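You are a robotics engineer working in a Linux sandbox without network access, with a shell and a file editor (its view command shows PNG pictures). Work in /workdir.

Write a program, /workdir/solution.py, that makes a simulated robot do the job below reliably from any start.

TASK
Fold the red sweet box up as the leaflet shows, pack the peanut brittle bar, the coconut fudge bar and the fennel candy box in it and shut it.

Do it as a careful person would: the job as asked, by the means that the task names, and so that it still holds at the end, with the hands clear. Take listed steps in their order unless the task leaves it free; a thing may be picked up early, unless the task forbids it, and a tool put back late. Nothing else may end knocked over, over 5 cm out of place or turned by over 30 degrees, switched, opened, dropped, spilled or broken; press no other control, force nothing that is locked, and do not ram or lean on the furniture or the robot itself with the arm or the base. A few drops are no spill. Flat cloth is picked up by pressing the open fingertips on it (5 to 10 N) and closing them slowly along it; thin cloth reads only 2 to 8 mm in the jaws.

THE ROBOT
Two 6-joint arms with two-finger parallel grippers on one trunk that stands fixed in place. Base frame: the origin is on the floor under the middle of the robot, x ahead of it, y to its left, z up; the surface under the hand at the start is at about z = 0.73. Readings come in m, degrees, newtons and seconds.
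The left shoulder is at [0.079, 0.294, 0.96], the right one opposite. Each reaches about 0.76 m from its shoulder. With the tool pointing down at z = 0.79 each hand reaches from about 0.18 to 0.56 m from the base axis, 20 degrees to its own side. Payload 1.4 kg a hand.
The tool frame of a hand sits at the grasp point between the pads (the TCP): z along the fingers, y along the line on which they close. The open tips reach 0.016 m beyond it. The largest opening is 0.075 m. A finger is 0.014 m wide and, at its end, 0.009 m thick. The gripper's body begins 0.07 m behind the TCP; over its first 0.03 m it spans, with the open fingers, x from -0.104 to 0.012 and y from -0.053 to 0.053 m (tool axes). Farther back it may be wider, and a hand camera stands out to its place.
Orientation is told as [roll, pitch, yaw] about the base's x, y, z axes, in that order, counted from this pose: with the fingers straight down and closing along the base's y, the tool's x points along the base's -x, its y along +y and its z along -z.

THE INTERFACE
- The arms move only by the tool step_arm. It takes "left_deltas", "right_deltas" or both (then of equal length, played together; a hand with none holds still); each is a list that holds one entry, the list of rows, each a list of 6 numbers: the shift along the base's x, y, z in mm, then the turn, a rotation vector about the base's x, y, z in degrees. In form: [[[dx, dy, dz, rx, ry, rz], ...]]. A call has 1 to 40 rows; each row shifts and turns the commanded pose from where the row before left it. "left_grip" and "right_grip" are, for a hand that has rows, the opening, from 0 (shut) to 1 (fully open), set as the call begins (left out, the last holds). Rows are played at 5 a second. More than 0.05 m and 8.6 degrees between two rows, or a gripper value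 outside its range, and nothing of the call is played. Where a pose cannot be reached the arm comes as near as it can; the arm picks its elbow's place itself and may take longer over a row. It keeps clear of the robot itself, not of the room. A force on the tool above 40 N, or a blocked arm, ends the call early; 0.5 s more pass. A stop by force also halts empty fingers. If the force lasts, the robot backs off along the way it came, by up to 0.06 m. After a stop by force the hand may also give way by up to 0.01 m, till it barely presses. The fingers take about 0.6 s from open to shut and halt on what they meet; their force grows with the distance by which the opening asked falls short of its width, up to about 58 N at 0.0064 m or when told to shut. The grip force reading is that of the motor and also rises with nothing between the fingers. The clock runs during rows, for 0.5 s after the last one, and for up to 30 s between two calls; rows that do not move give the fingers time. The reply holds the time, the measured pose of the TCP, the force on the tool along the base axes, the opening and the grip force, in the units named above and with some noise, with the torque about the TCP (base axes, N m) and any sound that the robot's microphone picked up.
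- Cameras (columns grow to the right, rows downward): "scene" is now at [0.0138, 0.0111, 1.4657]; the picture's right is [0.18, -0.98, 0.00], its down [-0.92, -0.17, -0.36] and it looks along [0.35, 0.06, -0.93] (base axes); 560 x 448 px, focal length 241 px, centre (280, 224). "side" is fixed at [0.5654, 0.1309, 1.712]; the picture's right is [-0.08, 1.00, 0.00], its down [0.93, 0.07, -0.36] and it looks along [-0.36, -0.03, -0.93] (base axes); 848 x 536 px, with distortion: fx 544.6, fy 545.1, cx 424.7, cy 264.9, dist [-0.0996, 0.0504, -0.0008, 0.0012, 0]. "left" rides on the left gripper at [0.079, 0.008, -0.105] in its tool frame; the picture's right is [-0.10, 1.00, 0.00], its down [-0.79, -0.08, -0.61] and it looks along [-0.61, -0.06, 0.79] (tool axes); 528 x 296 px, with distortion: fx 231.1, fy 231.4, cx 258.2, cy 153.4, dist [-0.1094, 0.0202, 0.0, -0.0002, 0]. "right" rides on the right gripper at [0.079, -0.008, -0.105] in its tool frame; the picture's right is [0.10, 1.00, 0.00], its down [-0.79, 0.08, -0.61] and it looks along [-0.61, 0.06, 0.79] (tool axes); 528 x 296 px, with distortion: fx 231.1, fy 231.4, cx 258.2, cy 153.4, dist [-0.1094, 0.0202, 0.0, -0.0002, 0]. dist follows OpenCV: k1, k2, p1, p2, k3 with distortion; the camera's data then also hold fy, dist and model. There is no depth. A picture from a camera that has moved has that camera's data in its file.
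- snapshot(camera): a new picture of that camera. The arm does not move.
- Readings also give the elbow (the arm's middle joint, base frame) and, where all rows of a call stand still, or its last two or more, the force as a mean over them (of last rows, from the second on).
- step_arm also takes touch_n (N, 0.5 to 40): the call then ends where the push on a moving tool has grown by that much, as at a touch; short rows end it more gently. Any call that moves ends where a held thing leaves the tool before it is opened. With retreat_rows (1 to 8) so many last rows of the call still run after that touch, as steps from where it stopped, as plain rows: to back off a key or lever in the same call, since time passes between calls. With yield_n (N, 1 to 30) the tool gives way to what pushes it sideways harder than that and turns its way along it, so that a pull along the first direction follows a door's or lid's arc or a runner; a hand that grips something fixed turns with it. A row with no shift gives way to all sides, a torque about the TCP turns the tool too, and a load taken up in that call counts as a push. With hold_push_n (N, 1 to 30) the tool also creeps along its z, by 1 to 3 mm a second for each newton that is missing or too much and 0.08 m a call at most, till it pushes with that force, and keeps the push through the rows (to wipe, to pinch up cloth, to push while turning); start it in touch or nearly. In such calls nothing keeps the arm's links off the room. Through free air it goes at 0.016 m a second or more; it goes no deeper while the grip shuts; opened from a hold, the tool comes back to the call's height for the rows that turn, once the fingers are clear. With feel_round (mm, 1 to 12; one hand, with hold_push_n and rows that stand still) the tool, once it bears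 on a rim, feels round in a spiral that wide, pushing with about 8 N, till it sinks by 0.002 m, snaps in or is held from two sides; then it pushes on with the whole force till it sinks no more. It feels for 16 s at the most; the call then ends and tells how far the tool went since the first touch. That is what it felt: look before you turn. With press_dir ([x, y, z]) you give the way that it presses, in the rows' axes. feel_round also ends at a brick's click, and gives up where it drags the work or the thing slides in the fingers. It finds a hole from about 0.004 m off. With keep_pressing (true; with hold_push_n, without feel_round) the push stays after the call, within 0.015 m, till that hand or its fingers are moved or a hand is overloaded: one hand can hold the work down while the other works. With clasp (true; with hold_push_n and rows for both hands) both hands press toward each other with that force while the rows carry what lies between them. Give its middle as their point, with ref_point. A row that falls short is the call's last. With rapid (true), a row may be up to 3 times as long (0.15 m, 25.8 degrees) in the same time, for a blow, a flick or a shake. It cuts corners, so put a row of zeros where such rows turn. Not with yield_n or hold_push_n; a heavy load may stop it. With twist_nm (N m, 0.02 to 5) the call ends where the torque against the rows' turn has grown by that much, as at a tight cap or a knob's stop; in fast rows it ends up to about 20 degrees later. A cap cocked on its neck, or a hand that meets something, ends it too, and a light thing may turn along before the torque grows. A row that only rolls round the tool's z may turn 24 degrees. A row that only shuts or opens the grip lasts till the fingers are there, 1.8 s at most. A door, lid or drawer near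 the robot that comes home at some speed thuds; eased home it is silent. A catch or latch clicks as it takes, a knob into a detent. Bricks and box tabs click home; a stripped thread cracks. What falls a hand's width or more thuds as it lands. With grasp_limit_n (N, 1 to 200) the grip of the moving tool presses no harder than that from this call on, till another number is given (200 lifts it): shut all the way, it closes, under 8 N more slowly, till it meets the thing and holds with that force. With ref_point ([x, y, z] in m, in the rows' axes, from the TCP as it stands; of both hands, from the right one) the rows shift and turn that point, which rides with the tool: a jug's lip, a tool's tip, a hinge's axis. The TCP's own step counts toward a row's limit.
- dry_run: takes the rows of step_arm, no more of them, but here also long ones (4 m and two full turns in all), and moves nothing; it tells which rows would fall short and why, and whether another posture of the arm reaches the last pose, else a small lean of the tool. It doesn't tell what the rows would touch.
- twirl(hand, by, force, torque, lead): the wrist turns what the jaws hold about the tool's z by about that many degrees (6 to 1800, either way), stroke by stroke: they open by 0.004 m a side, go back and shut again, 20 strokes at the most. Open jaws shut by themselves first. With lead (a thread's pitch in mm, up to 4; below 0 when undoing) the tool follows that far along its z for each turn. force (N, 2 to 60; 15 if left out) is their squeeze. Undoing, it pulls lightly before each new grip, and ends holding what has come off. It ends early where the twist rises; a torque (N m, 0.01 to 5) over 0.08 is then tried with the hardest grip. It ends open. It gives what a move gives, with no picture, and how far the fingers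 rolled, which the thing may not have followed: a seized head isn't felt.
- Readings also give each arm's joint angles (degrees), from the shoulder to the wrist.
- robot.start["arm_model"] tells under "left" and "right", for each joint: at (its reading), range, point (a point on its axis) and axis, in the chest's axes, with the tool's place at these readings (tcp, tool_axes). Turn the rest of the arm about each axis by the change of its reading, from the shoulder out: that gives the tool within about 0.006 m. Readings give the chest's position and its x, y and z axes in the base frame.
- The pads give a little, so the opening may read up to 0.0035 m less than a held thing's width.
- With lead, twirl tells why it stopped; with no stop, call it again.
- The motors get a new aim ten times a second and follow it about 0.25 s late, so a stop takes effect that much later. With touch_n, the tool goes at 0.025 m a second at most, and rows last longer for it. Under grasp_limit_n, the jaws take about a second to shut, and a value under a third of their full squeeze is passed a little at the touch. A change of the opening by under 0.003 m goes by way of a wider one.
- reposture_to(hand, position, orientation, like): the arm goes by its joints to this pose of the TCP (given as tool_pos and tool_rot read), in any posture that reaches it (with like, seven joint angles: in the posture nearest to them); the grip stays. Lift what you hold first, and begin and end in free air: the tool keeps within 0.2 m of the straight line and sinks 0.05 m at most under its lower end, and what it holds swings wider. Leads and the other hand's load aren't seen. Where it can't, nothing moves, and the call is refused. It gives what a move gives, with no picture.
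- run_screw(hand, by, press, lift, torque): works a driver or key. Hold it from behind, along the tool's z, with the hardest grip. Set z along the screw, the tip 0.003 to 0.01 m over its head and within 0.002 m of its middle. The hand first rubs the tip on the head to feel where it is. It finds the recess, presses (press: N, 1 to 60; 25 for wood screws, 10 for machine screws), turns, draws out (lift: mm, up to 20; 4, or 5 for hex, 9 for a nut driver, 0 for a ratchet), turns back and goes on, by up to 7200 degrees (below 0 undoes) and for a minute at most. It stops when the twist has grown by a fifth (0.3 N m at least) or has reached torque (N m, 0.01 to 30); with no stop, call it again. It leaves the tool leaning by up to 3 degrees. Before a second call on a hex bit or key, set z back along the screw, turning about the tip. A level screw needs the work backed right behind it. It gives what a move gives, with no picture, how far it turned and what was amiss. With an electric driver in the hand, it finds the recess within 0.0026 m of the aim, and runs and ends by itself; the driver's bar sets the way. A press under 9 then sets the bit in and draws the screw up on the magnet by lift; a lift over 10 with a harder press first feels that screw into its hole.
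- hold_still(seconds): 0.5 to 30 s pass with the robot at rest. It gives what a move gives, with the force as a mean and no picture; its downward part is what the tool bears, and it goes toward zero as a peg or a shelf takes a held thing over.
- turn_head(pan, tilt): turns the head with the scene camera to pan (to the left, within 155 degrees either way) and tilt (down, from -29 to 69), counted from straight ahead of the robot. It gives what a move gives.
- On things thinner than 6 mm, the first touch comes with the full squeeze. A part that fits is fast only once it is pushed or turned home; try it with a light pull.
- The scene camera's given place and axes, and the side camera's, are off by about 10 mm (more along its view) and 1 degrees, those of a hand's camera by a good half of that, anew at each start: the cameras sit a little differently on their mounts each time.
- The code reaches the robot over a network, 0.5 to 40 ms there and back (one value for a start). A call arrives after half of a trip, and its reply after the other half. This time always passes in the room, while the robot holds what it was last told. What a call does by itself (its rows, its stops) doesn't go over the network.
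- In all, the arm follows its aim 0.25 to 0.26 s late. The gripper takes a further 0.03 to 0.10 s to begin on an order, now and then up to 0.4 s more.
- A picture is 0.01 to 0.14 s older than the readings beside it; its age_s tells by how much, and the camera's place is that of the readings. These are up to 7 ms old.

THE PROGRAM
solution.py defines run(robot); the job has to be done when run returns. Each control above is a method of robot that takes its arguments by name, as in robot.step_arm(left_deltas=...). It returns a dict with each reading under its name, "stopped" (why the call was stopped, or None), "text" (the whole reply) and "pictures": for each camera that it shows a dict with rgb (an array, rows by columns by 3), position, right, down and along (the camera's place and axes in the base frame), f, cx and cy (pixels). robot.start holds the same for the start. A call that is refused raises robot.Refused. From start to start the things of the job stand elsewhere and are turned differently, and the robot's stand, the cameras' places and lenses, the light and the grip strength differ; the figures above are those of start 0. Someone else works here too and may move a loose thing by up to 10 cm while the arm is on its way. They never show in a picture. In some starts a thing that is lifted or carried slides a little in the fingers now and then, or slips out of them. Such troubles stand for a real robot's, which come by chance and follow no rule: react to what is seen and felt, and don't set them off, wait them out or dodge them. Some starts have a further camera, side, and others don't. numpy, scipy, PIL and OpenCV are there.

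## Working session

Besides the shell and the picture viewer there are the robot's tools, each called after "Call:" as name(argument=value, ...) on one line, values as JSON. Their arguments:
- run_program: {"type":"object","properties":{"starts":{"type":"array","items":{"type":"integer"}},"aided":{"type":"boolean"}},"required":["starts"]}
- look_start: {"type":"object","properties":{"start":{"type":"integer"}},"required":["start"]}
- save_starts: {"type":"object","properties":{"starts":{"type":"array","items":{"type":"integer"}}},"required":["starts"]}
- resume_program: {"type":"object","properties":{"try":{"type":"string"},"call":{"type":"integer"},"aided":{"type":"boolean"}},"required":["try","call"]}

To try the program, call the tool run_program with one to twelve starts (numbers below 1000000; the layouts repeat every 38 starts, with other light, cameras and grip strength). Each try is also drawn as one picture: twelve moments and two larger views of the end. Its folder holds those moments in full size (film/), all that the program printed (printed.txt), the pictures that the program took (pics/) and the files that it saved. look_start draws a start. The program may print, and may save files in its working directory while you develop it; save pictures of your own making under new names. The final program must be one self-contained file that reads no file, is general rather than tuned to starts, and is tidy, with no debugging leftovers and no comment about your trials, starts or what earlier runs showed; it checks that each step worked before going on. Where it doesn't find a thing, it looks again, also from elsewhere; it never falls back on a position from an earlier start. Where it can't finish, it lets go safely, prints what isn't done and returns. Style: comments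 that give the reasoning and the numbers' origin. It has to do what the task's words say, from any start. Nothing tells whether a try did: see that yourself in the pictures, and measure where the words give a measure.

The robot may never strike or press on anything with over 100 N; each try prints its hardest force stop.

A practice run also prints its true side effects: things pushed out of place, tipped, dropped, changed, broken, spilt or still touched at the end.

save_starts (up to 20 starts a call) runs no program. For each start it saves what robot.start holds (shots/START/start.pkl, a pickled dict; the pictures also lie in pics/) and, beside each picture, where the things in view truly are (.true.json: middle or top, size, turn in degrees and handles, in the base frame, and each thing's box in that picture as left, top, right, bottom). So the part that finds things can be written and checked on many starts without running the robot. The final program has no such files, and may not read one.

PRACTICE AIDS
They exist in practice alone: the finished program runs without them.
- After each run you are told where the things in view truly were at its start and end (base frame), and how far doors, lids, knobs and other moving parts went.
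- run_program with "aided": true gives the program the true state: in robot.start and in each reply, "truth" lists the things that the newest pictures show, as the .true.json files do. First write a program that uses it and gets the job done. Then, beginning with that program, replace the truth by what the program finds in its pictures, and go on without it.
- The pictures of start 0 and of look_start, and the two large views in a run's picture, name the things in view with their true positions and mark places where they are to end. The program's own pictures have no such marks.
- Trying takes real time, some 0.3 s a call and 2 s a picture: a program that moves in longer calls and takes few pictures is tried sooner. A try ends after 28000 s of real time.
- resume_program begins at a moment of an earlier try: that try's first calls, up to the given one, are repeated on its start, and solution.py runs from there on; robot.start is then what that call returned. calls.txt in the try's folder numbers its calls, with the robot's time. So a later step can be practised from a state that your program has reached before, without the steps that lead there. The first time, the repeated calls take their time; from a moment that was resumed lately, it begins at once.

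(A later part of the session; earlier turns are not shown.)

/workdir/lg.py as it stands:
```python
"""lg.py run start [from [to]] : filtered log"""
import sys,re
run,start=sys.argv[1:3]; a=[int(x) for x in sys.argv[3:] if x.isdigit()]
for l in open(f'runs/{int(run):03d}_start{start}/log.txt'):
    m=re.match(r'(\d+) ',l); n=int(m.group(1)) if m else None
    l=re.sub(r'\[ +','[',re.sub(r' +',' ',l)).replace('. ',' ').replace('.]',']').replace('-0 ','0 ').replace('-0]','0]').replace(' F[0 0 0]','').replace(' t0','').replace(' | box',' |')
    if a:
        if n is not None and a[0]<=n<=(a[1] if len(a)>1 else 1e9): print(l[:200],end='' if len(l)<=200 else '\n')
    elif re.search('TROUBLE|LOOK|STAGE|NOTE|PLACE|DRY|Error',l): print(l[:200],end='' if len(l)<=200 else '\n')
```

```bash
cd /workdir; n=$(grep "STAGE shut_lid" runs/097_start24/log.txt | cut -d' ' -f1); python3 lg.py 97 24 $n 2000 | grep -v travel | cut -c1-140; python3 lg.py 102 25 904 945 | grep -v travel | cut -c1-140
```

```text
968 1860s LOOK 2v 343 0.72 0.003 cpu0.3 [359.7 -19.2 -6 ] err [-1 0.3 -0.2] {} 
968 1860s STAGE shut_lid()
968 1860s TRY shut_lid() 1
968 1860s PLACE [360.2 -18.3 -6.1] right [12]
971 1872s tuck_lid:2406 r [-6 82 219] err[-1 1 2][0 0 0] w53.6 |[1 -0.3 0.2]
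972 1873s tuck_lid:2407 r [0 26 178] err[0 0 -1][-1 0 0] F[0 0 -5] w53.7 lid=9 flap=94 |[1 -0.3 0.2]
973 1874s tuck_lid:2408 r [0 10 172] err[0 -1 -2][-1 0 0] F[0 0 -5] w39.8 lid=14 flap=100 |[1 -0.3 0.2]
974 1877s tuck_lid:2410 r [-1 25 157] err[-1 9 6][1 1 -1] F[0 2.5 -6 ] w40.4 lid=12 flap=115 |[1 -0.3 0.2]
975 1878s tuck_lid:2414 r [-1 13 146] err[-1 9 6][1 1 0] F[0 1.5 -6 ] w45.2 lid=21 |[1 -0.3 0.2]
976 1880s tuck_lid:2414 r [0 5 127] err[0 11 4][2 0 -1] F[0 1.5 -6 ] w58.7 back=90 |[0.9 0.7 0.2]
977 1881s tuck_lid:2414 r [0 0 122] err[0 13 12][2 0 -1] F[0 1.5 -6 ] w58.6 lid=27 |[0.9 0.7 0.2]
978 1882s tuck_lid:2414 r [-6 1 116] err[-6 17 21][4 2 -1] F[0 1.5 -6 ] w59.7 lid=34 |[-4.7 6.1 0.2]
978 1882s PRINT trouble: injected
978 1882s TROUBLE Trouble('injected') ['counted:128', 'shut_lid:2442', 'tuck_lid:2413']
979 1882s retreat:714 r [-10 0 118] err[-5 17 20][4 2 -1] w59.7 |[-4.8 7.1 0.2]
980 1884s retreat:715 r [-15 2 115] err[-10 19 16][4 2 -1] w69.8 lid=24 flap=72 |[-8.1 0.7 0.2]
981 1886s retreat:719 r [23 -24 155] err[-1 0 1][0 0 0] w69.8 lid=15 flap=67 |[3.4 -22.2 -3.8]
989 1893s LOOK 2v 307 0.69 0.016 UNSOUND cpu9.1 [337.7 -19.3 -10 ] err [-0.4 0.8 0.3] {'lid': 4} 
992 1904s LOOK 3v 497 0.71 0.015 cpu10.4 [337.7 -19.3 -10 ] err [-0.3 0.6 0.3] {'lid': 4} 
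992 1904s TRY shut_lid() 2
992 1904s PLACE [345 0 -24] right [12]
995 1927s hold:1618 r [32 -46 63] err[-18 14 17][3 4 1] w33.7 lid=13 flap=67 inner=95 |[-41 21.8 1.7]
996 1929s shut_jaws:1489 r [31 -45 62] err[-19 14 17][3 4 0] w1.9 |[-36.9 15.4 -0.3] t1
997 1929s bend:1484 r [31 -46 62] err[-19 13 17][3 4 0] F[0 0 -2] w2.0 base=2 |[-37.7 14.2 -0.3] t2
998 1931s carry:1601 r [-1 -53 62] err[-15 14 17][3 4 -1] F[0 0 -2] w2.0 |[-52.4 22.9 -15.3] t1
999 1932s carry:1604 r [31 -57 62] err[-19 2 17][1 4 1] F[0 0 -2] w2.0 base=0 |[-38.1 1.3 0.5]
1000 1932s carry:1601 r [50 -63 62] err[-21 7 17][1 5 0] F[0 0 -2] w2.0 |[-19.5 -5.6 0.5]
1001 1933s carry:1604 r [32 -55 62] err[-18 4 17][1 4 0] F[0 0 -2] w2.0 |[-36.6 2.9 0.2]
1002 1934s carry:1601 r [53 -63 62] err[-21 3 17][1 4 0] F[0 0 -2] w2.0 |[-15.3 -2.9 0.2]
1003 1935s carry:1604 r [31 -54 62] err[-19 5 17][1 4 0] F[0 0 -2] w2.0 |[-37.2 4.2 -0.1]
1004 1936s carry:1601 r [53 -60 63] err[-21 3 17][1 5 0] F[0 0 -2] w2.0 |[-15.1 -1.3 -0.1]
1005 1937s carry:1604 r [33 -55 62] err[-17 4 17][1 4 0] F[0 0 -2] w2.0 |[-35.9 2.7 -0.2]
1006 1938s retreat:714 r [32 -56 62] err[-18 3 17][1 4 0] w2.0 |[-35.9 2.7 -0.2]
1007 1939s retreat:715 r [32 -56 60] err[-18 3 15][1 4 1] w25.9 |[-35.4 4 0.8]
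1008 1941s retreat:719 r [84 -58 98] err[-1 1 2][0 0 0] w25.9 flap=64 |[-20.4 -0.3 3.8]
1011 1944s LOOK 1v 213 0.74 0.003 cpu0.1 [366.7 39.8 -20 ] err [0.1 -0.1 -0.5] {'front': -5} 
1014 1953s fold_flap:2366 r [0 -1 182] err[0 0 -2][0 -1 0] w40.3 |[-0.1 0.1 0.5]
1015 1954s shut_jaws:1489 r [0 -1 185] err[0 0 1][0 0 0] w1.9 |[-1.4 0.6 0.5]
1016 1955s fold_flap:2368 r [0 -1 185] err[0 0 1][0 0 0] w1.9 |[-1 -0.3 0.5]
1017 1957s bend:1484 r [0 64 191] err[0 3 4][1 0 -1] F[0 2 -1] w1.9 lid=6 flap=73 base=7 |[-0.2 28.4 -0.5] t7
1019 1965s bend:1484 r [2 32 191] err[2 1 -3][0 0 -1] w1.9 lid=12 flap=54 base=0 |[0.7 29.2 0.5]
1020 1966s release:2040 r [-1 30 195] err[-1 -1 1][0 0 0] w33.8 |[0.7 29.2 0.5]
1021 1967s release:2041 r [30 -10 212] err[-1 0 0][0 1 0] w33.8 |[0.7 29.2 0.5]
1027 1974s LOOK 2v 336 0.74 0.061 UNSOUND cpu4.1 [393.7 28.8 -20 ] err [-1 -0.6 -0.6] {'lid': 4} 
1030 1979s LOOK 3v 455 0.71 0.064 UNSOUND cpu5.0 [393.7 28.8 -20 ] err [-0.7 0.2 -0.5] {} 
1033 1987s LOOK 4v 582 0.70 0.053 UNSOUND cpu14.3 [393.7 28.8 -20 ] err [-0.8 -0.5 -0.6] {'front': -5} 
1036 2004s LOOK 3v 432 0.73 0.046 UNSOUND cpu6.3 [393.7 28.8 -20 ] err [-1.1 -0.7 -0.5] {'front': -5} 
1039 2013s LOOK 4v 554 0.70 0.045 UNSOUND cpu19.1 [393.7 28.8 -20 ] err [-1 -0.4 -0.5] {'front': -6} 
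1042 2034s LOOK 3v 413 0.68 0.039 UNSOUND cpu9.6 [393.7 28.8 -20 ] err [-1.1 -0.2 -0.4] {'lid': 4} 
1045 2046s LOOK 4v 562 0.70 0.043 UNSOUND cpu17.3 [393.7 28.8 -20 ] err [-1 0.4 -0.4] {'lid': 4} 
1048 2066s LOOK 3v 298 0.67 0.034 UNSOUND cpu7.5 [393.7 28.8 -20 ] err [0.5 0.8 -0.4] {'wing': 18} 
1051 2077s LOOK 4v 403 0.67 0.024 UNSOUND cpu9.4 [393.7 28.8 -20 ] err [0.3 1.1 -0.5] {'lid': 4, 'wing': 15} 
1051 2077s PRINT trouble: the box does not look as it should
1051 2077s TROUBLE Trouble('the box does not look as it should') ['look:1384']
1059 2096s LOOK 2v 337 0.72 0.033 UNSOUND cpu4.2 [393.7 28.8 -20 ] err [-0.9 -0.2 -0.4] {} 
1062 2103s LOOK 3v 435 0.75 0.024 UNSOUND cpu5.8 [393.7 28.8 -20 ] err [-0.6 -0.2 -0.5] {} 
1065 2111s LOOK 4v 545 0.69 0.031 UNSOUND cpu10.4 [393.7 28.8 -20 ] err [-0.5 0.8 -0.5] {} 
1068 2123s LOOK 3v 364 0.66 0.042 UNSOUND cpu7.4 [393.7 28.8 -20 ] err [0 0.7 -0.4] {'flap': 4} 
1071 2132s LOOK 4v 506 0.66 0.045 UNSOUND cpu11.9 [393.7 28.8 -20 ] err [-0.1 0.7 -0.5] {'flap': 4} 
1074 2146s LOOK 3v 401 0.72 0.044 UNSOUND cpu7.8 [393.7 28.8 -20 ] err [0.3 -0.1 -0.4] {} 
1077 2155s LOOK 4v 503 0.70 0.035 UNSOUND cpu11.6 [393.7 28.8 -20 ] err [0.5 0.2 -0.3] {} 
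1080 2169s LOOK 3v 313 0.68 0.002 cpu9.7 [393.7 28.8 -20 ] err [0.9 -3.4 -0.3] {} 
1080 2169s TRY shut_lid() 3
1080 2169s PLACE [360 20 -18] right [12]
1083 2192s hold:1618 r [40 -53 55] err[-10 4 8][1 2 0] w33.7 flap=67 |[-23.8 16.3 2.3]
1084 2194s shut_jaws:1489 r [40 -51 55] err[-10 6 8][1 2 0] w2.5 lid=12 |[-20.1 9.1 -0.7]
1085 2194s bend:1484 r [40 -51 55] err[-10 8 9][1 2 0] F[0 0 -2] w2.5 |[-21 8.8 -0.7] t1
1086 2196s carry:1601 r [62 -75 54] err[-9 7 9][2 2 -1] F[0 0 -2] w2.5 |[-0.9 -16.8 1.3] t1
1087 2196s carry:1604 r [41 -58 54] err[-9 1 9][0 2 0] F[0 0 -2] w2.5 |[-20.7 1.3 0.5]
1088 2197s retreat:714 r [41 -57 54] err[-9 2 9][0 2 1] w2.5 |[-20.7 1.3 0.5]
1089 2198s retreat:715 r [41 -57 53] err[-9 2 7][1 2 1] w26.0 |[-19.7 1.6 0.5]
1090 2200s retreat:719 r [84 -59 97] err[-1 0 1][0 0 0] w26.4 flap=64 |[-17.2 0.4 1.5]
1093 2207s LOOK 1v 225 0.73 0.005 cpu2.3 [377.7 42.8 -17 ] err [-0.4 1.8 -0.4] {'back': -4, 'lid': 6} 
1096 2213s tuck_lid:2406 r [-5 33 197] err[0 0 -1][0 0 0] w54.0 |[0.4 -1.8 0.4]
1097 2215s tuck_lid:2407 r [4 -18 154] err[4 -10 -8][-1 -1 1] F[0 0 -5] w54.2 lid=20 flap=102 |[0.4 -1.8 0.4]
1098 2216s tuck_lid:2408 r [6 -27 146] err[6 -5 -10][-1 -2 0] F[0 0 -5] w37.7 lid=26 flap=110 |[1.3 -1.5 0.4]
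1099 2218s tuck_lid:2410 r [1 3 124] err[1 3 -10][0 -1 -1] F[0 2.5 -6 ] w41.4 lid=40 flap=115 |[-4.4 13.5 0.4]
1100 2219s tuck_lid:2414 r [3 3 117] err[3 9 -6][1 -1 -1] F[0 1.5 -6 ] w48.8 lid=42 |[-4.1 12.5 0.4]
1101 2221s tuck_lid:2414 r [3 -3 106] err[3 9 -4][1 0 -1] F[0 1.5 -6 ] w52.0 lid=49 |[-3.8 11.5 0.4]
1102 2222s tuck_lid:2414 r [5 -6 92] err[5 10 -3][2 0 -1] F[0 1.5 -6 ] w54.9 lid=60 flap=113 |[-3.2 12.8 0.4]
1103 2223s tuck_lid:2414 r [5 -12 73] err[5 6 -8][1 -1 0] F[0 1.5 -6 ] w61.3 lid=76 flap=102 |[-3.4 13.8 0.4]
1104 2225s tuck_lid:2423 r [6 17 67] err[6 0 -12][-1 -1 -1] F[0 -1 -8] w61.0 front=89 lid=91 flap=88 |[-3.2 12.8 0.4]
1105 2225s insist:622 r [4 14 67] err[4 -4 -12][-1 -2 0] F[0 -1 -5.7] w61.0 |[-3.2 12.8 0.4]
1106 2226s insist:622 r [4 14 66] err[4 -4 -13][-1 -2 0] F[0 -1 -3.2] w60.7 |[-3.2 12.8 0.4]
1107 2227s insist:622 r [4 14 66] err[4 -4 -13][-1 -1 0] F[0 -1 -0.8] w60.7 |[-3.2 12.8 0.4]
1108 2228s tuck_lid:2425 r [3 2 67] err[3 -9 -12][-2 -1 0] F[0 -1 -0.8] w74.8 |[-3.2 12.8 0.4]
1109 2229s press_home:2430 r [5 11 67] err[5 -4 -1][-1 -1 0] F[0 0 -7] w74.3 |[-3.2 12.8 0.4]
1111 2238s press_home:2436 r [-1 -29 70] err[0 0 -3][0 0 0] w74.8 |[-3.2 12.8 0.4]
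1112 2240s press_home:2437 r [-1 -33 144] err[1 0 1][0 0 0] w74.8 |[-3.2 12.8 0.4]
1118 2246s LOOK 2v 318 0.71 0.003 cpu10.5 [392.7 41.8 -17 ] err [-0.5 2 -0.3] {'lid': -7} 
1118 2246s TRY shut_lid() 4
1118 2246s PLACE [375 60 -18] right [12]
1121 2270s hold:1618 r [29 -51 68] err[-21 10 23][3 5 1] w33.5 |[-8 1.7 0.3]
1122 2271s shut_jaws:1489 r [27 -52 69] err[-23 9 23][2 6 1] w1.3 |[-9.5 6.5 1.3]
1123 2272s bend:1484 r [26 -53 69] err[-24 6 24][3 7 1] F[0 0 -2] w1.5 |[-9.5 6.5 1.3]
1124 2273s carry:1601 r [18 -62 69] err[-19 21 24][4 6 -1] F[0 0 -2] w1.5 base=2 |[-14.7 -0.4 -1.7] t2
1125 2274s carry:1604 r [29 -55 69] err[-21 4 23][1 6 1] F[0 0 -2] w1.5 base=0 |[-6.1 4.3 0 ]
1126 2275s carry:1601 r [50 -67 69] err[-24 15 24][3 6 0] F[0 0 -2] w1.5 |[14 -7.9 0 ] t1
1127 2276s carry:1604 r [31 -54 69] err[-19 5 23][2 5 1] F[0 0 -2] w1.5 |[-5 5.3 0.3]
1128 2278s carry:1601 r [54 -64 69] err[-24 13 24][2 6 0] F[0 0 -2] w1.5 |[18.4 -4.9 0.3]
1129 2278s carry:1604 r [29 -54 69] err[-21 5 23][2 5 1] F[0 0 -2] w1.5 |[-6.3 6.2 -0.4]
1130 2280s carry:1601 r [54 -63 69] err[-24 11 24][2 6 0] F[0 0 -2] w1.5 |[18.8 -3.7 -0.4]
1131 2281s carry:1604 r [31 -52 69] err[-19 7 23][1 5 1] F[0 0 -2] w1.5 |[-4.6 6.3 -0.1]
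1132 2281s retreat:714 r [31 -52 68] err[-19 7 23][1 5 1] w1.5 |[-4.6 6.3 -0.1]
1133 2283s retreat:715 r [29 -53 69] err[-21 6 24][1 6 1] w26.1 |[-5.8 10.1 0.9]
1134 2284s retreat:719 r [86 -57 96] err[1 2 0][0 0 0] w26.1 |[-4.6 9.4 0.9]
1137 2289s LOOK 1v 141 0.66 0.003 cpu2.6 [406.6 84.8 -17 ] err [-1.7 2.2 0.2] {'lid': -8} WRONG
1140 2297s press_home:2430 r [19 7 68] err[19 -8 0][-2 -4 -1] F[0 0 -7] w74.7 |[0.7 -2.5 -0.2]
1142 2307s press_home:2436 r [14 -30 72] err[1 0 -3][0 0 0] w75.1 |[0.4 -1.5 -0.2]
1143 2308s press_home:2437 r [14 -33 144] err[1 2 0][0 0 0] w75.1 |[0.4 -1.5 -0.2]
1149 2314s LOOK 2v 326 0.60 0.002 UNSOUND cpu13.6 [407.6 85.8 -17 ] err [0 0.5 -0.2] {'back': 8} 
1152 2332s LOOK 3v 473 0.71 0.000 cpu21.3 [407.6 85.8 -17 ] err [0.1 0.3 0 ] {} 
1154 2355s PRINT The box is packed and shut.
904 1643s LOOK 2v 330 0.69 0.000 cpu8.1 [333.7 -19.1 2.6] err [-1 -1 0.3] {'lid': 4} 
904 1643s TRY shut_lid() 2
904 1643s PLACE [332.7 -18.2 2.9] left [12]
909 1673s fold_flap:2461 l [-2 12 181] err[-2 1 -4][0 -1 0] w39.9 |[1 0.9 -0.3]
910 1674s shut_jaws:1521 l [-2 12 186] err[-2 2 0][0 0 0] w2.0 |[0 1 -0.3]
911 1675s fold_flap:2463 l [-1 12 186] err[-1 1 1][0 0 0] w2.0 |[-1 0.1 -0.3]
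912 1677s bend:1516 l [-1 97 191] err[-1 7 7][2 0 0] F[0 2 -1] w2.0 lid=9 flap=73 base=12 |[-1.4 27.8 0.7] t12
914 1686s bend:1516 l [0 61 199] err[0 1 1][0 0 0] w2.0 flap=50 base=0 |[-1.5 27.1 -0.3]
915 1687s release:2135 l [0 61 199] err[0 1 1][0 0 0] w34.1 lid=16 flap=52 |[-1.5 27.1 -0.3]
916 1688s release:2136 l [28 27 229] err[-3 4 4][0 1 0] w34.1 |[-2.5 27.2 0.7]
922 1693s LOOK 2v 303 0.78 0.001 cpu0.4 [359.7 -14.3 3.6] err [-0.2 0.8 -0.1] {'lid': 4} 
922 1693s TRY shut_lid() 3
922 1693s PLACE [360.4 -14.1 3.5] right [12]
927 1716s fold_flap:2461 r [2 21 191] err[2 4 -1][0 0 0] w39.6 |[0.2 -0.8 0.1]
928 1717s shut_jaws:1521 r [1 19 191] err[1 2 -2][0 0 0] w2.0 |[1.1 -1.8 -0.9]
929 1718s fold_flap:2463 r [1 18 192] err[1 1 -1][-1 0 0] w2.0 |[1.1 -1.8 -0.9]
930 1720s bend:1516 r [-1 91 189] err[-1 3 5][1 0 0] F[0 2 -1] w2.0 lid=9 flap=72 base=11 |[0 24.2 0.1] t11
932 1729s bend:1516 r [1 64 201] err[1 0 -2][-1 0 0] w2.0 flap=39 base=0 |[0.9 24.2 0.1]
933 1730s release:2135 r [1 65 203] err[1 1 0][0 0 0] w33.8 lid=12 flap=46 |[0.9 24.2 0.1]
934 1731s release:2136 r [29 33 239] err[-3 0 3][0 0 0] w33.8 lid=17 flap=53 |[1.9 24.2 -0.9]
940 1737s LOOK 2v 281 0.65 0.001 cpu12.4 [383.7 -15.5 3.6] err [-0.3 -1.4 -0.3] {'flap': -15} WRONG
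940 1737s TRY shut_lid() 4
940 1737s PLACE [382.3 -15.2 3.2] right [12]
943 1765s fold_flap:2461 r [0 18 191] err[0 0 -3][0 0 0] w39.9 |[0.4 2.4 0.3]
944 1767s shut_jaws:1521 r [1 20 194] err[1 2 0][0 0 0] w2.0 flap=53 |[0.5 3.4 0.3]
945 1767s fold_flap:2463 r [0 17 194] err[0 -1 0][0 0 0] w2.0 |[0.4 2.4 0.3]
```

```bash
cd /workdir; cat src/40_hand.py
```

```text
# ---------------------------------------------------------------------------------------------------- the hands

DOWN = frame(-Y, -X, -Z)            # in the box frame: fingers down, closing along x, the camera toward the front
FLIP = np.diag([1., -1, 1, 1])      # keeps a mirrored tool frame right-handed
OPEN = 75
ARM_GAP = 160                       # the robot stops an arm whose middle line comes this near to the other's
BEAM = np.array([(-200, -421, 73), (147, 421, 117)])        # the plate that the arms stand on; it can overhang the table


def finger_points(spacing, length):
    """Points on the finger at +y when the jaws are shut: a blunt tip, and a gusset that grows toward the tool's -x."""
    zs, backs, thicknesses = np.transpose([(-55, -65, 19), (-40, -52, 19), (-26, -41, 13), (-13, -30, 9),
                                           (0, -19, 9), (8, -11, 9), (16, -5, 9)])
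    return np.array([(x, y, z) for z in np.arange(16, -length, -spacing)
                     for back in [np.interp(z, zs, backs)] for x in np.linspace(back, 6, 2 + int((6 - back) / spacing / 2))
                     for y in (0, np.interp(z, zs, thicknesses))])


def block(low, high, spacing):
    """Points on the surface of a cuboid."""
    axes = [np.linspace(a, b, 2 + int((b - a) / spacing)) for a, b in zip(low, high)]
    points = vector(*np.meshgrid(*axes)).reshape(-1, 3)
    return points[((points == low) | (points == high)).any(1)]


FINGER = finger_points(9, 70)
BODY = block((-104, -53, -100), (12, 53, -70), 22)
WRIST = block((-80, -36, -190), (-10, 36, -125), 40)
MOTOR = 38 * unit(block((-1, -1, -1), (1, 1, 1), 2))        # that of the wrist's middle joint, as a ball
CAMERA = put(shift(vector(79, 0, -105)) @ ry(-37.6), block((-21, -21, -25), (21, 21, 0), 30))
BALLS = np.array([(-45, 0, -85, 58), (-45, 0, -125, 52), (-44, 0, -166, 52), (75, 0, -115, 28),
                  (0, 0, 5, 12), (-25, 0, -40, 35)], float)         # the hand in rough: centres and radii
# The robot refuses any command that brings one of these balls to the beam or the shoulder. They were mapped with dry runs.
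GUARD = np.array([(x, y * side, z, radius) for x, y, z, radius in (
    (-5, 37, 4, 31), (-4.5, 44, -28, 31), (-4, 51, -59, 31), (-75, 41, -53, 42), (-71, 28, -104, 42), (-44, 0, -87, 46),
    (-48, 0, -135, 46), (-50, 0, -181, 46), (89, 0, -119, 27), (63, 0, -117, 27)) for side in {1, np.sign(-y) or 1}])


def beam_distance(points):
    beyond = np.maximum(BEAM[0] - points, points - BEAM[1])
    return norm(np.maximum(beyond, 0)) + np.minimum(beyond.max(-1), 0)


def hand_parts(width):
    finger = FINGER + Y * width / 2
    return [finger, finger * (1, -1, 1), BODY, WRIST, CAMERA]


def tilted(lean, pitch, yaw=0):
    """Tool axes in the box frame: its body leans toward +x and pitches to the front; at yaw 90 the camera is at +x."""
    return ry(lean) @ rx(pitch) @ rz(yaw) @ DOWN


def at(place, turn, point=TIP):
    """The pose with these axes that has a point of the tool at the place."""
    return shift(np.asarray(place, float)) @ turn @ shift(-np.asarray(point, float))


def moved(pose, offset):
    return shift(np.asarray(offset, float)) @ pose


def backed(pose, distance):
    return pose @ shift(-distance * Z)


def random_turns(rng, count):
    """Tool axes with the fingers within 60 degrees of straight down."""
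    return rz(rng.uniform(0, 360, count)) @ ry(180 - 60 * np.sqrt(rng.random(count))) @ rz(rng.uniform(0, 360, count))


def ramp(a, b, count):
    """Evenly spaced values after a, up to b."""
    return np.linspace(a, b, count + 1)[1:]


class Hand(Arm):
    """go and travel take world poses; move and approach take poses in the box frame, mirrored for the left hand."""

    def __init__(self, job, side):
        super().__init__(side, job.robot.start)
        self.job, self.mirror = job, np.diag([side, 1., 1, 1])
        self.flip = EYE if side == RIGHT else FLIP
        self.mount = inv(self.reported) @ camera_pose(job.robot.start['pictures'][self.name])
        self.load = np.zeros((0, 3))                # points of a sweet in the jaws
        self.holding = None                         # the grip with which it holds the box

    @property
    def other(self):
        return self.job.hands[-self.side]

    @property
    def angles(self):
        """The box's fold angles as this hand sees them: its own side is the right one."""
        swap = {on_side(name, a): on_side(name, a * self.side) for name in SIDE_PANELS for a in (RIGHT, LEFT)}
        return {name: self.job.angles[swap.get(name, name)] for name in NAMES}

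    def expect(self, *outcomes):
        self.job.expect(*[{on_side(name, self.side): angle for name, angle in outcome.items()} for outcome in outcomes])

    def world(self, poses, box=None):
        return (self.job.box if box is None else box) @ self.mirror @ poses @ self.flip

    def local(self, poses):
        return self.mirror @ inv(self.job.box) @ poses @ self.flip

    def here(self):
        return self.local(self.pose())

    def there(self):
        return self.local(self.aim)

    def go(self, *poses, grip=None, squeeze=200, force=None, point=TIP, step=30, turn=7, wait=0):
        """Move in straight lines through the poses, by at most step mm and turn degrees a row.

        force is what the given point of the tool presses with at the end; a plain number presses down.
        """
        way, last = [], self.aim
        for pose in np.concatenate([np.reshape(part, (-1, 4, 4)) for part in poses or [last]]):
            change = difference(pose, last)
            way += list(between(last, pose, ramp(0, 1, 1 + int(max(norm(change[:3]) / step, norm(change[3:]) / turn)))))
            last = pose
        if force is None:
            force, point = self.force, self.point
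        force = -force * Z if np.isscalar(force) else force
        way += [last] * (int(norm(force - self.force) / 4) - len(way))      # a quicker rise trips the force stop
        extras = {} if grip is None else {self.name + '_grip': min(grip / OPEN, 1), 'grasp_limit_n': squeeze}
        rows = np.vstack([self.rows(np.array(way), force, np.asarray(point, float)), np.zeros((wait, 6))])
        for first in range(0, len(rows), 40):
            reply = self.job.call('step_arm', **{self.name + '_deltas': [rows[first:first + 40].tolist()]}, **extras)
            if any('out of reach' in key for key in reply):
                self.settle()
                raise OutOfReach(f'the {self.name} hand fell short')
            if reply['stopped']:
                # Card that slides off a fingertip stops a call too. That is harmless, but both arms go slack.
                holder = self.other.aim, self.other.force, self.other.point
                self.reset()
                self.other.reset()
                if 'left the tool' not in reply['stopped']:
                    raise Trouble(reply['stopped'])
                if self.other.holding:
                    self.other.go(holder[0], force=holder[1], point=holder[2])
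                nearest = norm(difference(np.array(way), self.aim) * (1, 1, 1, 3, 3, 3)).argmin()
                return self.go(way[nearest:], grip=grip, squeeze=squeeze, force=force, point=point, step=step, wait=wait)
        return reply

    def settle(self):
        """Command the present pose outright. After rows that fell short, the robot's command is not what they add up to."""
        pose, listed = self.reported, list(self.listed)
        self.reset()
        self.job.call('reposture_to', hand=self.name, position=((pose[:3, 3] + TABLE * Z) / 1000).tolist(), like=listed,
                      orientation=Rotation.from_matrix((pose @ ry(180))[:3, :3]).as_euler('xyz', True).tolist())

    def lag(self):
        """How far the tool is from its aim; a degree counts as 3 mm."""
        return norm(difference(self.aim, self.pose()) * (1, 1, 1, 3, 3, 3))

    def check_arrival(self, most):
        if self.lag() > most:
            self.settle()
            raise OutOfReach(f'the {self.name} arm did not arrive')

    def move(self, *poses, force=None, point=TIP, **options):
        if force is not None and not np.isscalar(force):
            force = (self.job.box @ self.mirror)[:3, :3] @ force
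        return self.go(*map(self.world, poses), force=force, point=put(self.flip, np.asarray(point, float)), **options)

    def insist(self, point, direction, most=8):
        """Push harder along a direction of the box frame until the point has got to its aim. Returns the push."""
        way = (self.job.box @ self.mirror)[:3, :3] @ direction
        point = put(self.flip, np.asarray(point, float))
        for _ in range(3):
            short = (put(self.aim, point) - put(self.pose(), point)) @ way
            softness = 1000 * DEG * SOFTNESS @ self.torques(self.joints, way, point) ** 2       # mm for each N
            force = self.force + way * short / softness
            if abs(short) < 2.5 or norm(force) > most:
                break
            self.go(force=force, point=point)
        return self.force @ way

    # ---- keeping clear

    def links(self, joints):
        """Points along the arm's middle line, from the elbow to the wrist."""
        pose, _, points = self.forward(joints)
        nodes = np.stack([points[..., 2, :], points[..., 3, :], put(pose, BALLS[2, :3])], -2)
        return np.array([np.interp((0, .25, .5, .75, 1, 1.5, 2), range(3), row) for row in np.eye(3)]).T @ nodes

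    def motor(self, poses):
        """The middle of the motor that stands out from the wrist, away from the shoulder. The hand rolls under it."""
        roll = self.inverse(poses)[..., 5] + self.errors[5]
        return (poses @ shift(vector(-44 - 66 * cos(roll), self.side * 66 * sin(roll), -166)))[..., :3, 3]

    def points(self, poses, width):
        own = put(poses, np.vstack([*hand_parts(width), self.load]))
        return np.concatenate([own, self.motor(poses)[..., None, :] + MOTOR], -2)

    def bulk(self):
        """The hand and the forearm where they are now, as convex sets of points."""
        links, cube = self.links(self.joints), block((-45,) * 3, (45,) * 3, 99)
        return ([put(self.pose(), part) for part in hand_parts(self.width)] + [self.motor(self.pose()) + MOTOR]
                + [np.vstack([a + cube, b + cube]) for a, b in zip(links, links[1:])])

    def elbow_room(self, poses, joints):
        """Distance of the hand and the forearm from the room's things and from where the robot refuses to go."""
        commands, _, points = self.forward(joints)
        shoulder, forearm, room = points[..., 1:2, :], points[..., 2:4, :], self.job.room
        centres, guards = put(poses, BALLS[:, :3]), put(commands, GUARD[:, :3])
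        mast = norm(centres[..., :2]) - 15
        gaps = [np.minimum(room.clearance(centres), mast) - BALLS[:, 3],
                np.minimum(room.clearance(forearm) - 45, beam_distance(forearm) - 65),
                room.clearance(self.motor(poses))[..., None] - 33,
                np.minimum(beam_distance(guards), norm(guards - shoulder) - 40) - GUARD[:, 3]]
        return np.concatenate(gaps, -1).min(-1)

    def ease(self, poses):
        """How comfortably the hand has each pose: degrees to a joint's limit, or half the mm to an obstacle."""
        joints = self.inverse(poses)
        return np.minimum(self.margin(joints), self.elbow_room(poses, joints) / 2)

    def clearances(self, joints, width):
        """Distances from the table, the card, the other hand, the room and the other arm, and what is wanted of each."""
        poses = self.true(joints)[0]
        points = self.points(poses, width)
        other = self.other
        hand = cKDTree(other.points(other.pose(), other.width)).query(points, distance_upper_bound=60)[0]
        arm = cKDTree(other.links(other.joints)).query(self.links(joints))[0] - ARM_GAP
        found = vector(points[..., 2].min(-1), self.job.card_distance(points).min(-1), np.minimum(hand.min(-1), 60),
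                       self.elbow_room(poses, joints), arm.min(-1))
        return found, np.array([45, 22, 30, 15, 12])

    def travel(self, pose, grip=None):
        """Go to a pose through free air, by the joints; where the direct way is not clear, round by sampled points."""
        goal, miss = self.solve(pose)
        if miss > 10:
            raise OutOfReach(f'the {self.name} arm cannot reach')
        width, ends = self.width if grip is None else grip, np.array([self.planned, goal])
        at_ends, wanted = self.clearances(ends, width)
        rated, options, rng = [], [ends], self.job.rng
        for attempt in range(20):
            for nodes in options:
                counts = 1 + (np.abs(np.diff(nodes, axis=0)).max(-1) / 4).astype(int)
                path = np.vstack([ramp(a, b, count) for a, b, count in zip(nodes, nodes[1:], counts)])
                tips = put(self.forward(np.vstack([ends[0], path]))[0], TIP)
                gone = np.cumsum(norm(np.diff(tips, axis=0)))[:, None]
                # Near its ends a way may be as tight as they are.
                needed = np.minimum(wanted, np.minimum(at_ends[0] + .25 * gone, at_ends[1] + .25 * (gone[-1] - gone)))
                lacking = np.maximum(needed - self.clearances(path, width)[0], 2).max(1)
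                rated.append((lacking.max() + lacking.sum() / 100, lacking.max(), path, nodes))
            rated.sort(key=lambda option: option[0])
            if rated[0][1] < 3.5 + attempt / 3:
                path = rated.pop(0)[2]
                if self.permitted(path):
                    self.go(self.true(path)[0], grip=grip, force=0, step=50, turn=8.5)
                    return self.check_arrival(18)
                rated = []
            # New detours are tried beside changes to the best ones so far.
            vias = [self.detours(pose, 40 + 12 * attempt) for _ in range(7)]
            vias += [nodes[1:-1] + rng.normal(0, 6, nodes[1:-1].shape) for *_, nodes in rated[:2] * 3 if len(nodes) > 2]
            low = np.maximum(self.low + 3, (-180, -90, 25, -90, 0, -120))
            options = [np.vstack([ends[0], np.clip(via, low, self.high - 3), goal]) for via in vias]
        raise OutOfReach(f'the {self.name} hand finds no clear way')

    def permitted(self, path):
        """Whether the robot lets the arm pass through these joint angles."""
        commands = np.concatenate([[self.command], self.forward(path[::-1][::1 + len(path) // 40][::-1])[0]])
        rows = difference(commands[1:], commands[:-1])
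        return 'fall short' not in self.job.call('dry_run', **{self.name + '_deltas': [rows.tolist()]})['text']

    def detours(self, pose, size):
        """One or two random sets of joint angles above the ends of a way."""
        rng, ends = self.job.rng, (self.aim, pose)
        if rng.random() < .4:
            ends = [self.true((self.planned + self.inverse(pose)) / 2)[0]]
        return np.array([self.inverse(moved(backed(end, rng.uniform(0, size)), rng.normal(0, size / 2.5, 3)
                                            + Z * rng.uniform(0, size))) for end in ends])

    def retreat(self):
        """Let go of whatever the fingers touch, and draw them back."""
        self.holding, self.load = None, np.zeros((0, 3))
        self.job.fresh &= not 5 < self.job.angles['back'] < 45      # the box may rock back
        self.go(force=0)
        self.go(grip=max(self.width + 10, 26), wait=3)
        for back, up in ((50, 15), (25, 40), (0, 50)):
            pose = moved(backed(self.aim, back), up * Z)
            if self.ease(pose) > min(self.ease(self.aim), 2):
                return self.go(pose, step=15)

    def approach(self, pose, grip=None):
        self.travel(self.world(pose), grip)

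    def upright(self, places, tilt=0, yaw=0):
        """World poses with the fingertips at the places, the camera toward the shoulder and the fingers tilted outward."""
        away = places - self.pivots[0]
        return at(places, rz(atan2(away[..., 1], away[..., 0])) @ ry(180 - tilt) @ rz(yaw))

    def park(self):
        """Get out of the other hand's way."""
        poses = np.array([self.upright(vector(x, -self.side * y, z), tilt)
                          for z, tilt in ((280, 22), (215, 0)) for y in (350, 305, 260) for x in (290, 250, 330)])
        found, wanted = self.clearances(self.inverse(poses), OPEN)
        pose = poses[np.minimum((found - wanted).min(1), np.minimum(self.ease(poses) - 5, 0)).argmax()]
        if norm(put(self.aim, TIP) - put(pose, TIP)) > 20:
            self.travel(pose)

    def clear_way(self):
        if not self.other.holding:
            self.other.park()

    # ---- looking

    def snap(self):
        view = View(self, self.job.call('snapshot', camera=self.name)['pictures'][self.name])
        self.blind = view.border | shadow(self.mount, *hand_parts(OPEN)[:3])
        return view

    def snap_from(self, pose):
        """A list with the view from there, or an empty one if the hand cannot get there."""
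        try:
            self.travel(pose, OPEN)
        except OutOfReach:
            return []
        return [self.snap()]

    def lookouts(self, points, near, far):
        """Random poses with the camera aimed at the points, their joint angles, and the share of the points in view."""
        rng, count = self.job.rng, 4000
        turns = random_turns(rng, count)
        # The aim lies above the picture's middle, clear of the fingers.
        aims = self.mount @ rx(rng.uniform(0, 22, count)) @ shift(np.outer(rng.uniform(near, far, count), Z))
        poses = shift((points.min(0) + points.max(0)) / 2 - (turns @ aims)[:, :3, 3]) @ turns
        poses = poses[(self.ease(poses) > 8) & ((poses @ self.mount)[:, 0, 3] > 200)][:300]     # not from over the beam
        joints = self.inverse(poses)
        found, wanted = self.clearances(joints, OPEN)
        poses, joints = (values[(found > wanted + 5).all(1)] for values in (poses, joints))
        return poses, joints, 1 - look_up(self.blind, project(EYE, put(inv(poses @ self.mount), points))).mean(-1)
```

```bash
cd /workdir; for x in "13 858 866" "15 920 927" "20 964 972" "20 108 115" "20 190 197" "27 85 92" "27 103 110" "25 648 655"; do echo "== $x"; python3 lg.py 102 $x | cut -c1-190; done; grep -h "TRY shut_lid" -A1 runs/{095,097,102}_start*/log.txt | grep PLACE | awk '{print $(NF-1)}' | sort | uniq -c
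```

```text
== 13 858 866
858 1601s tuck_lid:2509 l [3 -9 83] err[3 9 2][2 -1 0] F[0 1.5 -6 ] w62.1 lid=62 |[3.3 6.6 -0.1]
859 1602s tuck_lid:2514 l [3 -9 79] err[3 9 2][2 -1 0] F[0 1.5 -6 ] w62.2 lid=66 |[3.3 6.6 -0.1]
860 1604s tuck_lid:2518 l [1 21 84] err[1 0 5][1 -1 1] F[0 -1 -8] w62.5 lid=72 flap=112 base=2 |[3.3 6.6 -0.1] t2
861 1604s insist:624 l [1 21 84] err[1 0 5][0 -1 1] F[0 -1 -9.1] w62.9 |[3.3 6.6 -0.1] t2
862 1605s insist:624 l [1 21 84] err[1 0 5][0 -1 1] F[0 -1 -10.1] w62.7 R17 |[3.3 6.6 -0.1] t2
863 1606s insist:624 l [2 22 83] err[2 1 4][1 -1 1] F[0 -1 -11.1] w62.9 lid=74 R18 |[3.4 7.6 -0.1] t2
864 1607s NOTE stopped in row 2 (left hand): the force on the tool passed its limit at 40 N (the readings are from after the stop); the commanded pose is now the measured one {'stopped in ro
864 1607s PRINT trouble: stopped in row 2 (left hand): the force on the tool passed its limit at 40 N (the readings are from after the stop); the commanded pose is now the measured one
864 1607s TROUBLE Trouble('stopped in row 2 (left hand): the force on the tool passed its limit at 40 N (the readings are from after the stop); the commanded pose is now the measured one') [
866 1608s retreat:728 l [-2 -16 69] err[0 0 0][0 0 0] w74.8 front=89 lid=91 flap=88 Ltop=78 base=0 |[2.6 9.7 0.9]
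== 15 920 927
920 1777s tuck_lid:2514 r [3 -13 76] err[3 4 -1][1 0 -1] F[0 1.5 -6 ] w62.0 lid=71 |[-1.1 5.2 0.2]
921 1778s tuck_lid:2518 r [2 18 85] err[2 1 6][1 -1 0] F[0 -1 -8] w62.3 |[-1.1 5.2 0.2]
922 1779s insist:624 r [2 18 84] err[2 1 5][0 -1 0] F[0 -1 -9.3] w62.4 flap=113 |[-1.1 5.2 0.2]
923 1779s insist:624 r [2 17 84] err[2 1 5][0 -1 0] F[0 -1 -10.5] w62.3 R20 |[-1.1 5.2 0.2]
924 1780s insist:624 r [2 18 84] err[2 1 5][0 -1 0] F[0 -1 -11.6] w62.4 R19 |[-1.1 5.2 0.2]
925 1781s NOTE stopped in row 2 (right hand): the force on the tool passed its limit at 40 N (the readings are from after the stop); the commanded pose is now the measured one {'stopped in r
925 1781s PRINT trouble: stopped in row 2 (right hand): the force on the tool passed its limit at 40 N (the readings are from after the stop); the commanded pose is now the measured one
925 1781s TROUBLE Trouble('stopped in row 2 (right hand): the force on the tool passed its limit at 40 N (the readings are from after the stop); the commanded pose is now the measured one') 
926 1782s retreat:728 r [1 -21 70] err[0 0 0][0 0 0] w74.5 lid=91 flap=88 |[0 4.3 -0.8]
927 1783s retreat:729 r [0 -22 70] err[-1 -1 0][0 0 0] w74.6 |[0 4.3 -0.8]
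== 20 964 972
964 1860s tuck_lid:2509 r [0 -14 95] err[0 3 -1][1 0 0] F[0 1.5 -6 ] w56.5 lid=57 |[2.1 1.9 0.4]
965 1861s tuck_lid:2509 r [-1 -11 80] err[-1 7 -1][2 0 0] F[0 1.5 -6 ] w61.5 lid=67 |[1.5 6.9 -0.6]
966 1863s tuck_lid:2518 r [-1 20 84] err[-1 1 5][1 -1 0] F[0 -1 -8] w62.1 back=91 lid=73 flap=112 |[1.5 6.9 -0.6] t1
967 1863s insist:624 r [-1 20 84] err[-1 1 5][1 -1 0] F[0 -1 -9] w62.2 |[1.5 6.9 -0.6] t1
968 1864s insist:624 r [-1 19 83] err[-1 1 4][1 -1 0] F[0 -1 -10] w62.6 R20 |[1.5 6.9 -0.6] t1
969 1865s insist:624 r [-1 21 83] err[-1 3 4][1 -1 0] F[0 -1 -10.8] w62.8 lid=76 flap=110 base=3 R18 |[1.5 6.8 -0.6] t3
970 1866s NOTE stopped in row 2 (right hand): the force on the tool passed its limit at 40 N (the readings are from after the stop); the commanded pose is now the measured one {'stopped in r
970 1866s PRINT trouble: stopped in row 2 (right hand): the force on the tool passed its limit at 40 N (the readings are from after the stop); the commanded pose is now the measured one
970 1866s TROUBLE Trouble('stopped in row 2 (right hand): the force on the tool passed its limit at 40 N (the readings are from after the stop); the commanded pose is now the measured one') 
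971 1867s retreat:728 r [-2 -16 68] err[0 0 0][0 0 0] w74.4 lid=92 flap=88 base=0 |[2.3 9 -0.6]
972 1868s retreat:729 r [-2 -16 68] err[0 0 0][0 0 0] w74.4 |[2.3 9 -0.6]
== 20 108 115
108 189s travel:700 r [14 -91 35] err[-1 0 -1][0 0 0] w75.4 |[-0.3 0.2 0.3]
109 191s play:2094 r [16 -93 7] err[1 -2 0][0 0 0] w75.3 |[-0.3 0.2 0.3]
110 192s play:2095 r [25 -130 2] err[1 -2 2][-1 0 0] F[0 0 -0.5] w75.4 |[-0.3 0.2 0.3]
111 193s play:2096 r [25 -128 2] err[1 -5 2][-1 0 0] F[0 0.5 -0.5] w75.4 |[-0.3 0.2 0.3]
112 194s play:2097 r [20 -80 4] err[0 -4 2][-1 0 0] F[0 0 -14] w74.9 R22 |[-0.3 0.2 0.3]
113 195s NOTE stopped in row 1 (right hand): the force on the tool passed its limit at 40 N (the readings are from after the stop); the commanded pose is now the measured one {'stopped in ro
113 195s PRINT trouble: stopped in row 1 (right hand): the force on the tool passed its limit at 40 N (the readings are from after the stop); the commanded pose is now the measured one
113 195s TROUBLE Trouble('stopped in row 1 (right hand): the force on the tool passed its limit at 40 N (the readings are from after the stop); the commanded pose is now the measured one') [
114 196s retreat:728 r [17 -89 4] err[0 0 0][0 0 0] w71.5 |[0.2 -0.7 0.1]
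115 197s retreat:729 r [17 -90 4] err[0 0 0][0 0 0] w75.0 |[-0.3 0.2 0.3]
== 20 190 197
190 342s travel:700 r [107 89 35] err[2 1 1][0 0 0] w74.8 |[-0.1 -0.6 -0.1]
191 344s play:2094 r [105 87 6] err[0 -2 0][0 0 0] w74.8 |[-0.1 -0.6 -0.1]
192 344s play:2095 r [117 122 2] err[0 -2 2][0 0 0] F[0 0 -0.5] w74.7 |[-0.1 -0.6 -0.1]
193 345s play:2096 r [117 122 2] err[0 3 2][0 0 0] F[0 -0.5 -0.5] w74.8 |[-0.1 -0.6 -0.1]
194 346s play:2097 r [108 76 3] err[0 4 1][1 0 0] F[0 0 -14] w74.7 R18 |[-0.1 -0.6 -0.1]
195 347s NOTE stopped in row 1 (right hand): the force on the tool passed its limit at 40 N (the readings are from after the stop); the commanded pose is now the measured one {'stopped in ro
195 347s PRINT trouble: stopped in row 1 (right hand): the force on the tool passed its limit at 40 N (the readings are from after the stop); the commanded pose is now the measured one
195 347s TROUBLE Trouble('stopped in row 1 (right hand): the force on the tool passed its limit at 40 N (the readings are from after the stop); the commanded pose is now the measured one') [
196 348s retreat:728 r [105 85 3] err[0 0 0][0 0 0] w71.7 |[-0.1 -0.6 -0.1]
197 349s retreat:729 r [106 87 4] err[0 2 0][0 0 0] w74.8 |[-0.1 -0.6 -0.1]
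== 27 85 92
85 144s travel:700 r [13 -91 34] err[0 0 -2][0 0 0] w75.0 |[0 0 0]
86 145s play:2094 r [14 -91 7] err[1 0 0][0 0 0] w74.9 |[0 0 0]
87 146s play:2095 r [22 -128 2] err[1 0 2][0 0 0] F[0 0 -0.5] w74.9 |[0 0 0]
88 147s play:2096 r [22 -129 2] err[1 -6 2][-2 -1 0] F[0 0.5 -0.5] w75.0 |[0 0 0]
89 148s play:2097 r [17 -80 4] err[0 -5 2][-1 0 0] F[0 0 -14] w74.6 R23 |[0 0 0]
90 149s NOTE stopped in row 2 (right hand): the force on the tool passed its limit at 40 N (the readings are from after the stop); the commanded pose is now the measured one {'stopped in row
90 149s PRINT trouble: stopped in row 2 (right hand): the force on the tool passed its limit at 40 N (the readings are from after the stop); the commanded pose is now the measured one
90 149s TROUBLE Trouble('stopped in row 2 (right hand): the force on the tool passed its limit at 40 N (the readings are from after the stop); the commanded pose is now the measured one') ['
91 150s retreat:728 r [14 -89 4] err[0 1 0][0 0 0] w70.1 |[-0.6 1.9 0.2]
92 152s retreat:729 r [14 -89 4] err[0 0 0][0 0 0] w75.3 |[0.3 2.2 0.2]
== 27 103 110
103 169s travel:700 r [16 -93 34] err[0 -2 -1][-1 0 0] w75.3 |[1.1 0.9 0.1]
104 171s play:2094 r [16 -92 7] err[0 -1 0][0 0 0] w75.2 |[1.1 0.9 0.1]
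105 172s play:2095 r [25 -129 2] err[1 -1 2][0 0 0] F[0 0 -0.5] w75.2 |[1.1 0.9 0.1]
106 172s play:2096 r [24 -129 2] err[0 -6 2][-2 -1 0] F[0 0.5 -0.5] w75.3 |[1.1 0.9 0.1]
107 174s play:2097 r [19 -81 4] err[0 -5 2][-1 0 0] F[0 0 -14] w74.8 R22 |[1.1 0.9 0.1]
108 174s NOTE stopped in row 2 (right hand): the force on the tool passed its limit at 40 N (the readings are from after the stop); the commanded pose is now the measured one {'stopped in ro
108 174s PRINT trouble: stopped in row 2 (right hand): the force on the tool passed its limit at 40 N (the readings are from after the stop); the commanded pose is now the measured one
108 174s TROUBLE Trouble('stopped in row 2 (right hand): the force on the tool passed its limit at 40 N (the readings are from after the stop); the commanded pose is now the measured one') [
109 175s retreat:728 r [17 -89 4] err[0 0 0][0 0 0] w69.3 |[0.1 0.6 0.1]
110 177s retreat:729 r [17 -91 4] err[0 -2 1][0 0 0] w75.2 |[0.7 1.9 0.1]
== 25 648 655
648 1212s LOOK 2v 297 0.75 0.000 cpu1.9 [404.2 -75.7 0.6] err [-1 0.8 0.4] {'front ear': -5} 
648 1212s TRY fold_side(1) 4
648 1212s PLACE [405 -74.7 0.9] right [12]
649 1219s arrange:1728 l [46 -60 48] err[-3 4 2][0 1 -1] F[0 0 -8] w2.6 |[1 -0.8 -0.4]
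651 1225s travel:700 r [78 -35 91] err[0 0 -2][0 0 -1] w34.6 |[1 -0.8 -0.1]
652 1227s press_side:2372 r [78 -26 68] err[0 -17 30][-3 -1 1] w34.7 |[1 -0.8 -0.1]
653 1228s NOTE stopped in row 4 (right hand): the force on the tool passed its limit at 42 N (the readings are from after the stop); the commanded pose is now the measured one {'stopped in r
653 1228s PRINT trouble: stopped in row 4 (right hand): the force on the tool passed its limit at 42 N (the readings are from after the stop); the commanded pose is now the measured one
653 1228s TROUBLE Trouble('stopped in row 4 (right hand): the force on the tool passed its limit at 42 N (the readings are from after the stop); the commanded pose is now the measured one') 
654 1229s retreat:728 r [79 -24 68] err[0 0 0][0 0 0] w34.6 |[1 -0.8 -0.1]
655 1230s retreat:729 r [74 -24 67] err[-4 0 0][0 1 0] w44.3 |[1 -0.8 -0.1]
     10 left
     30 right
```

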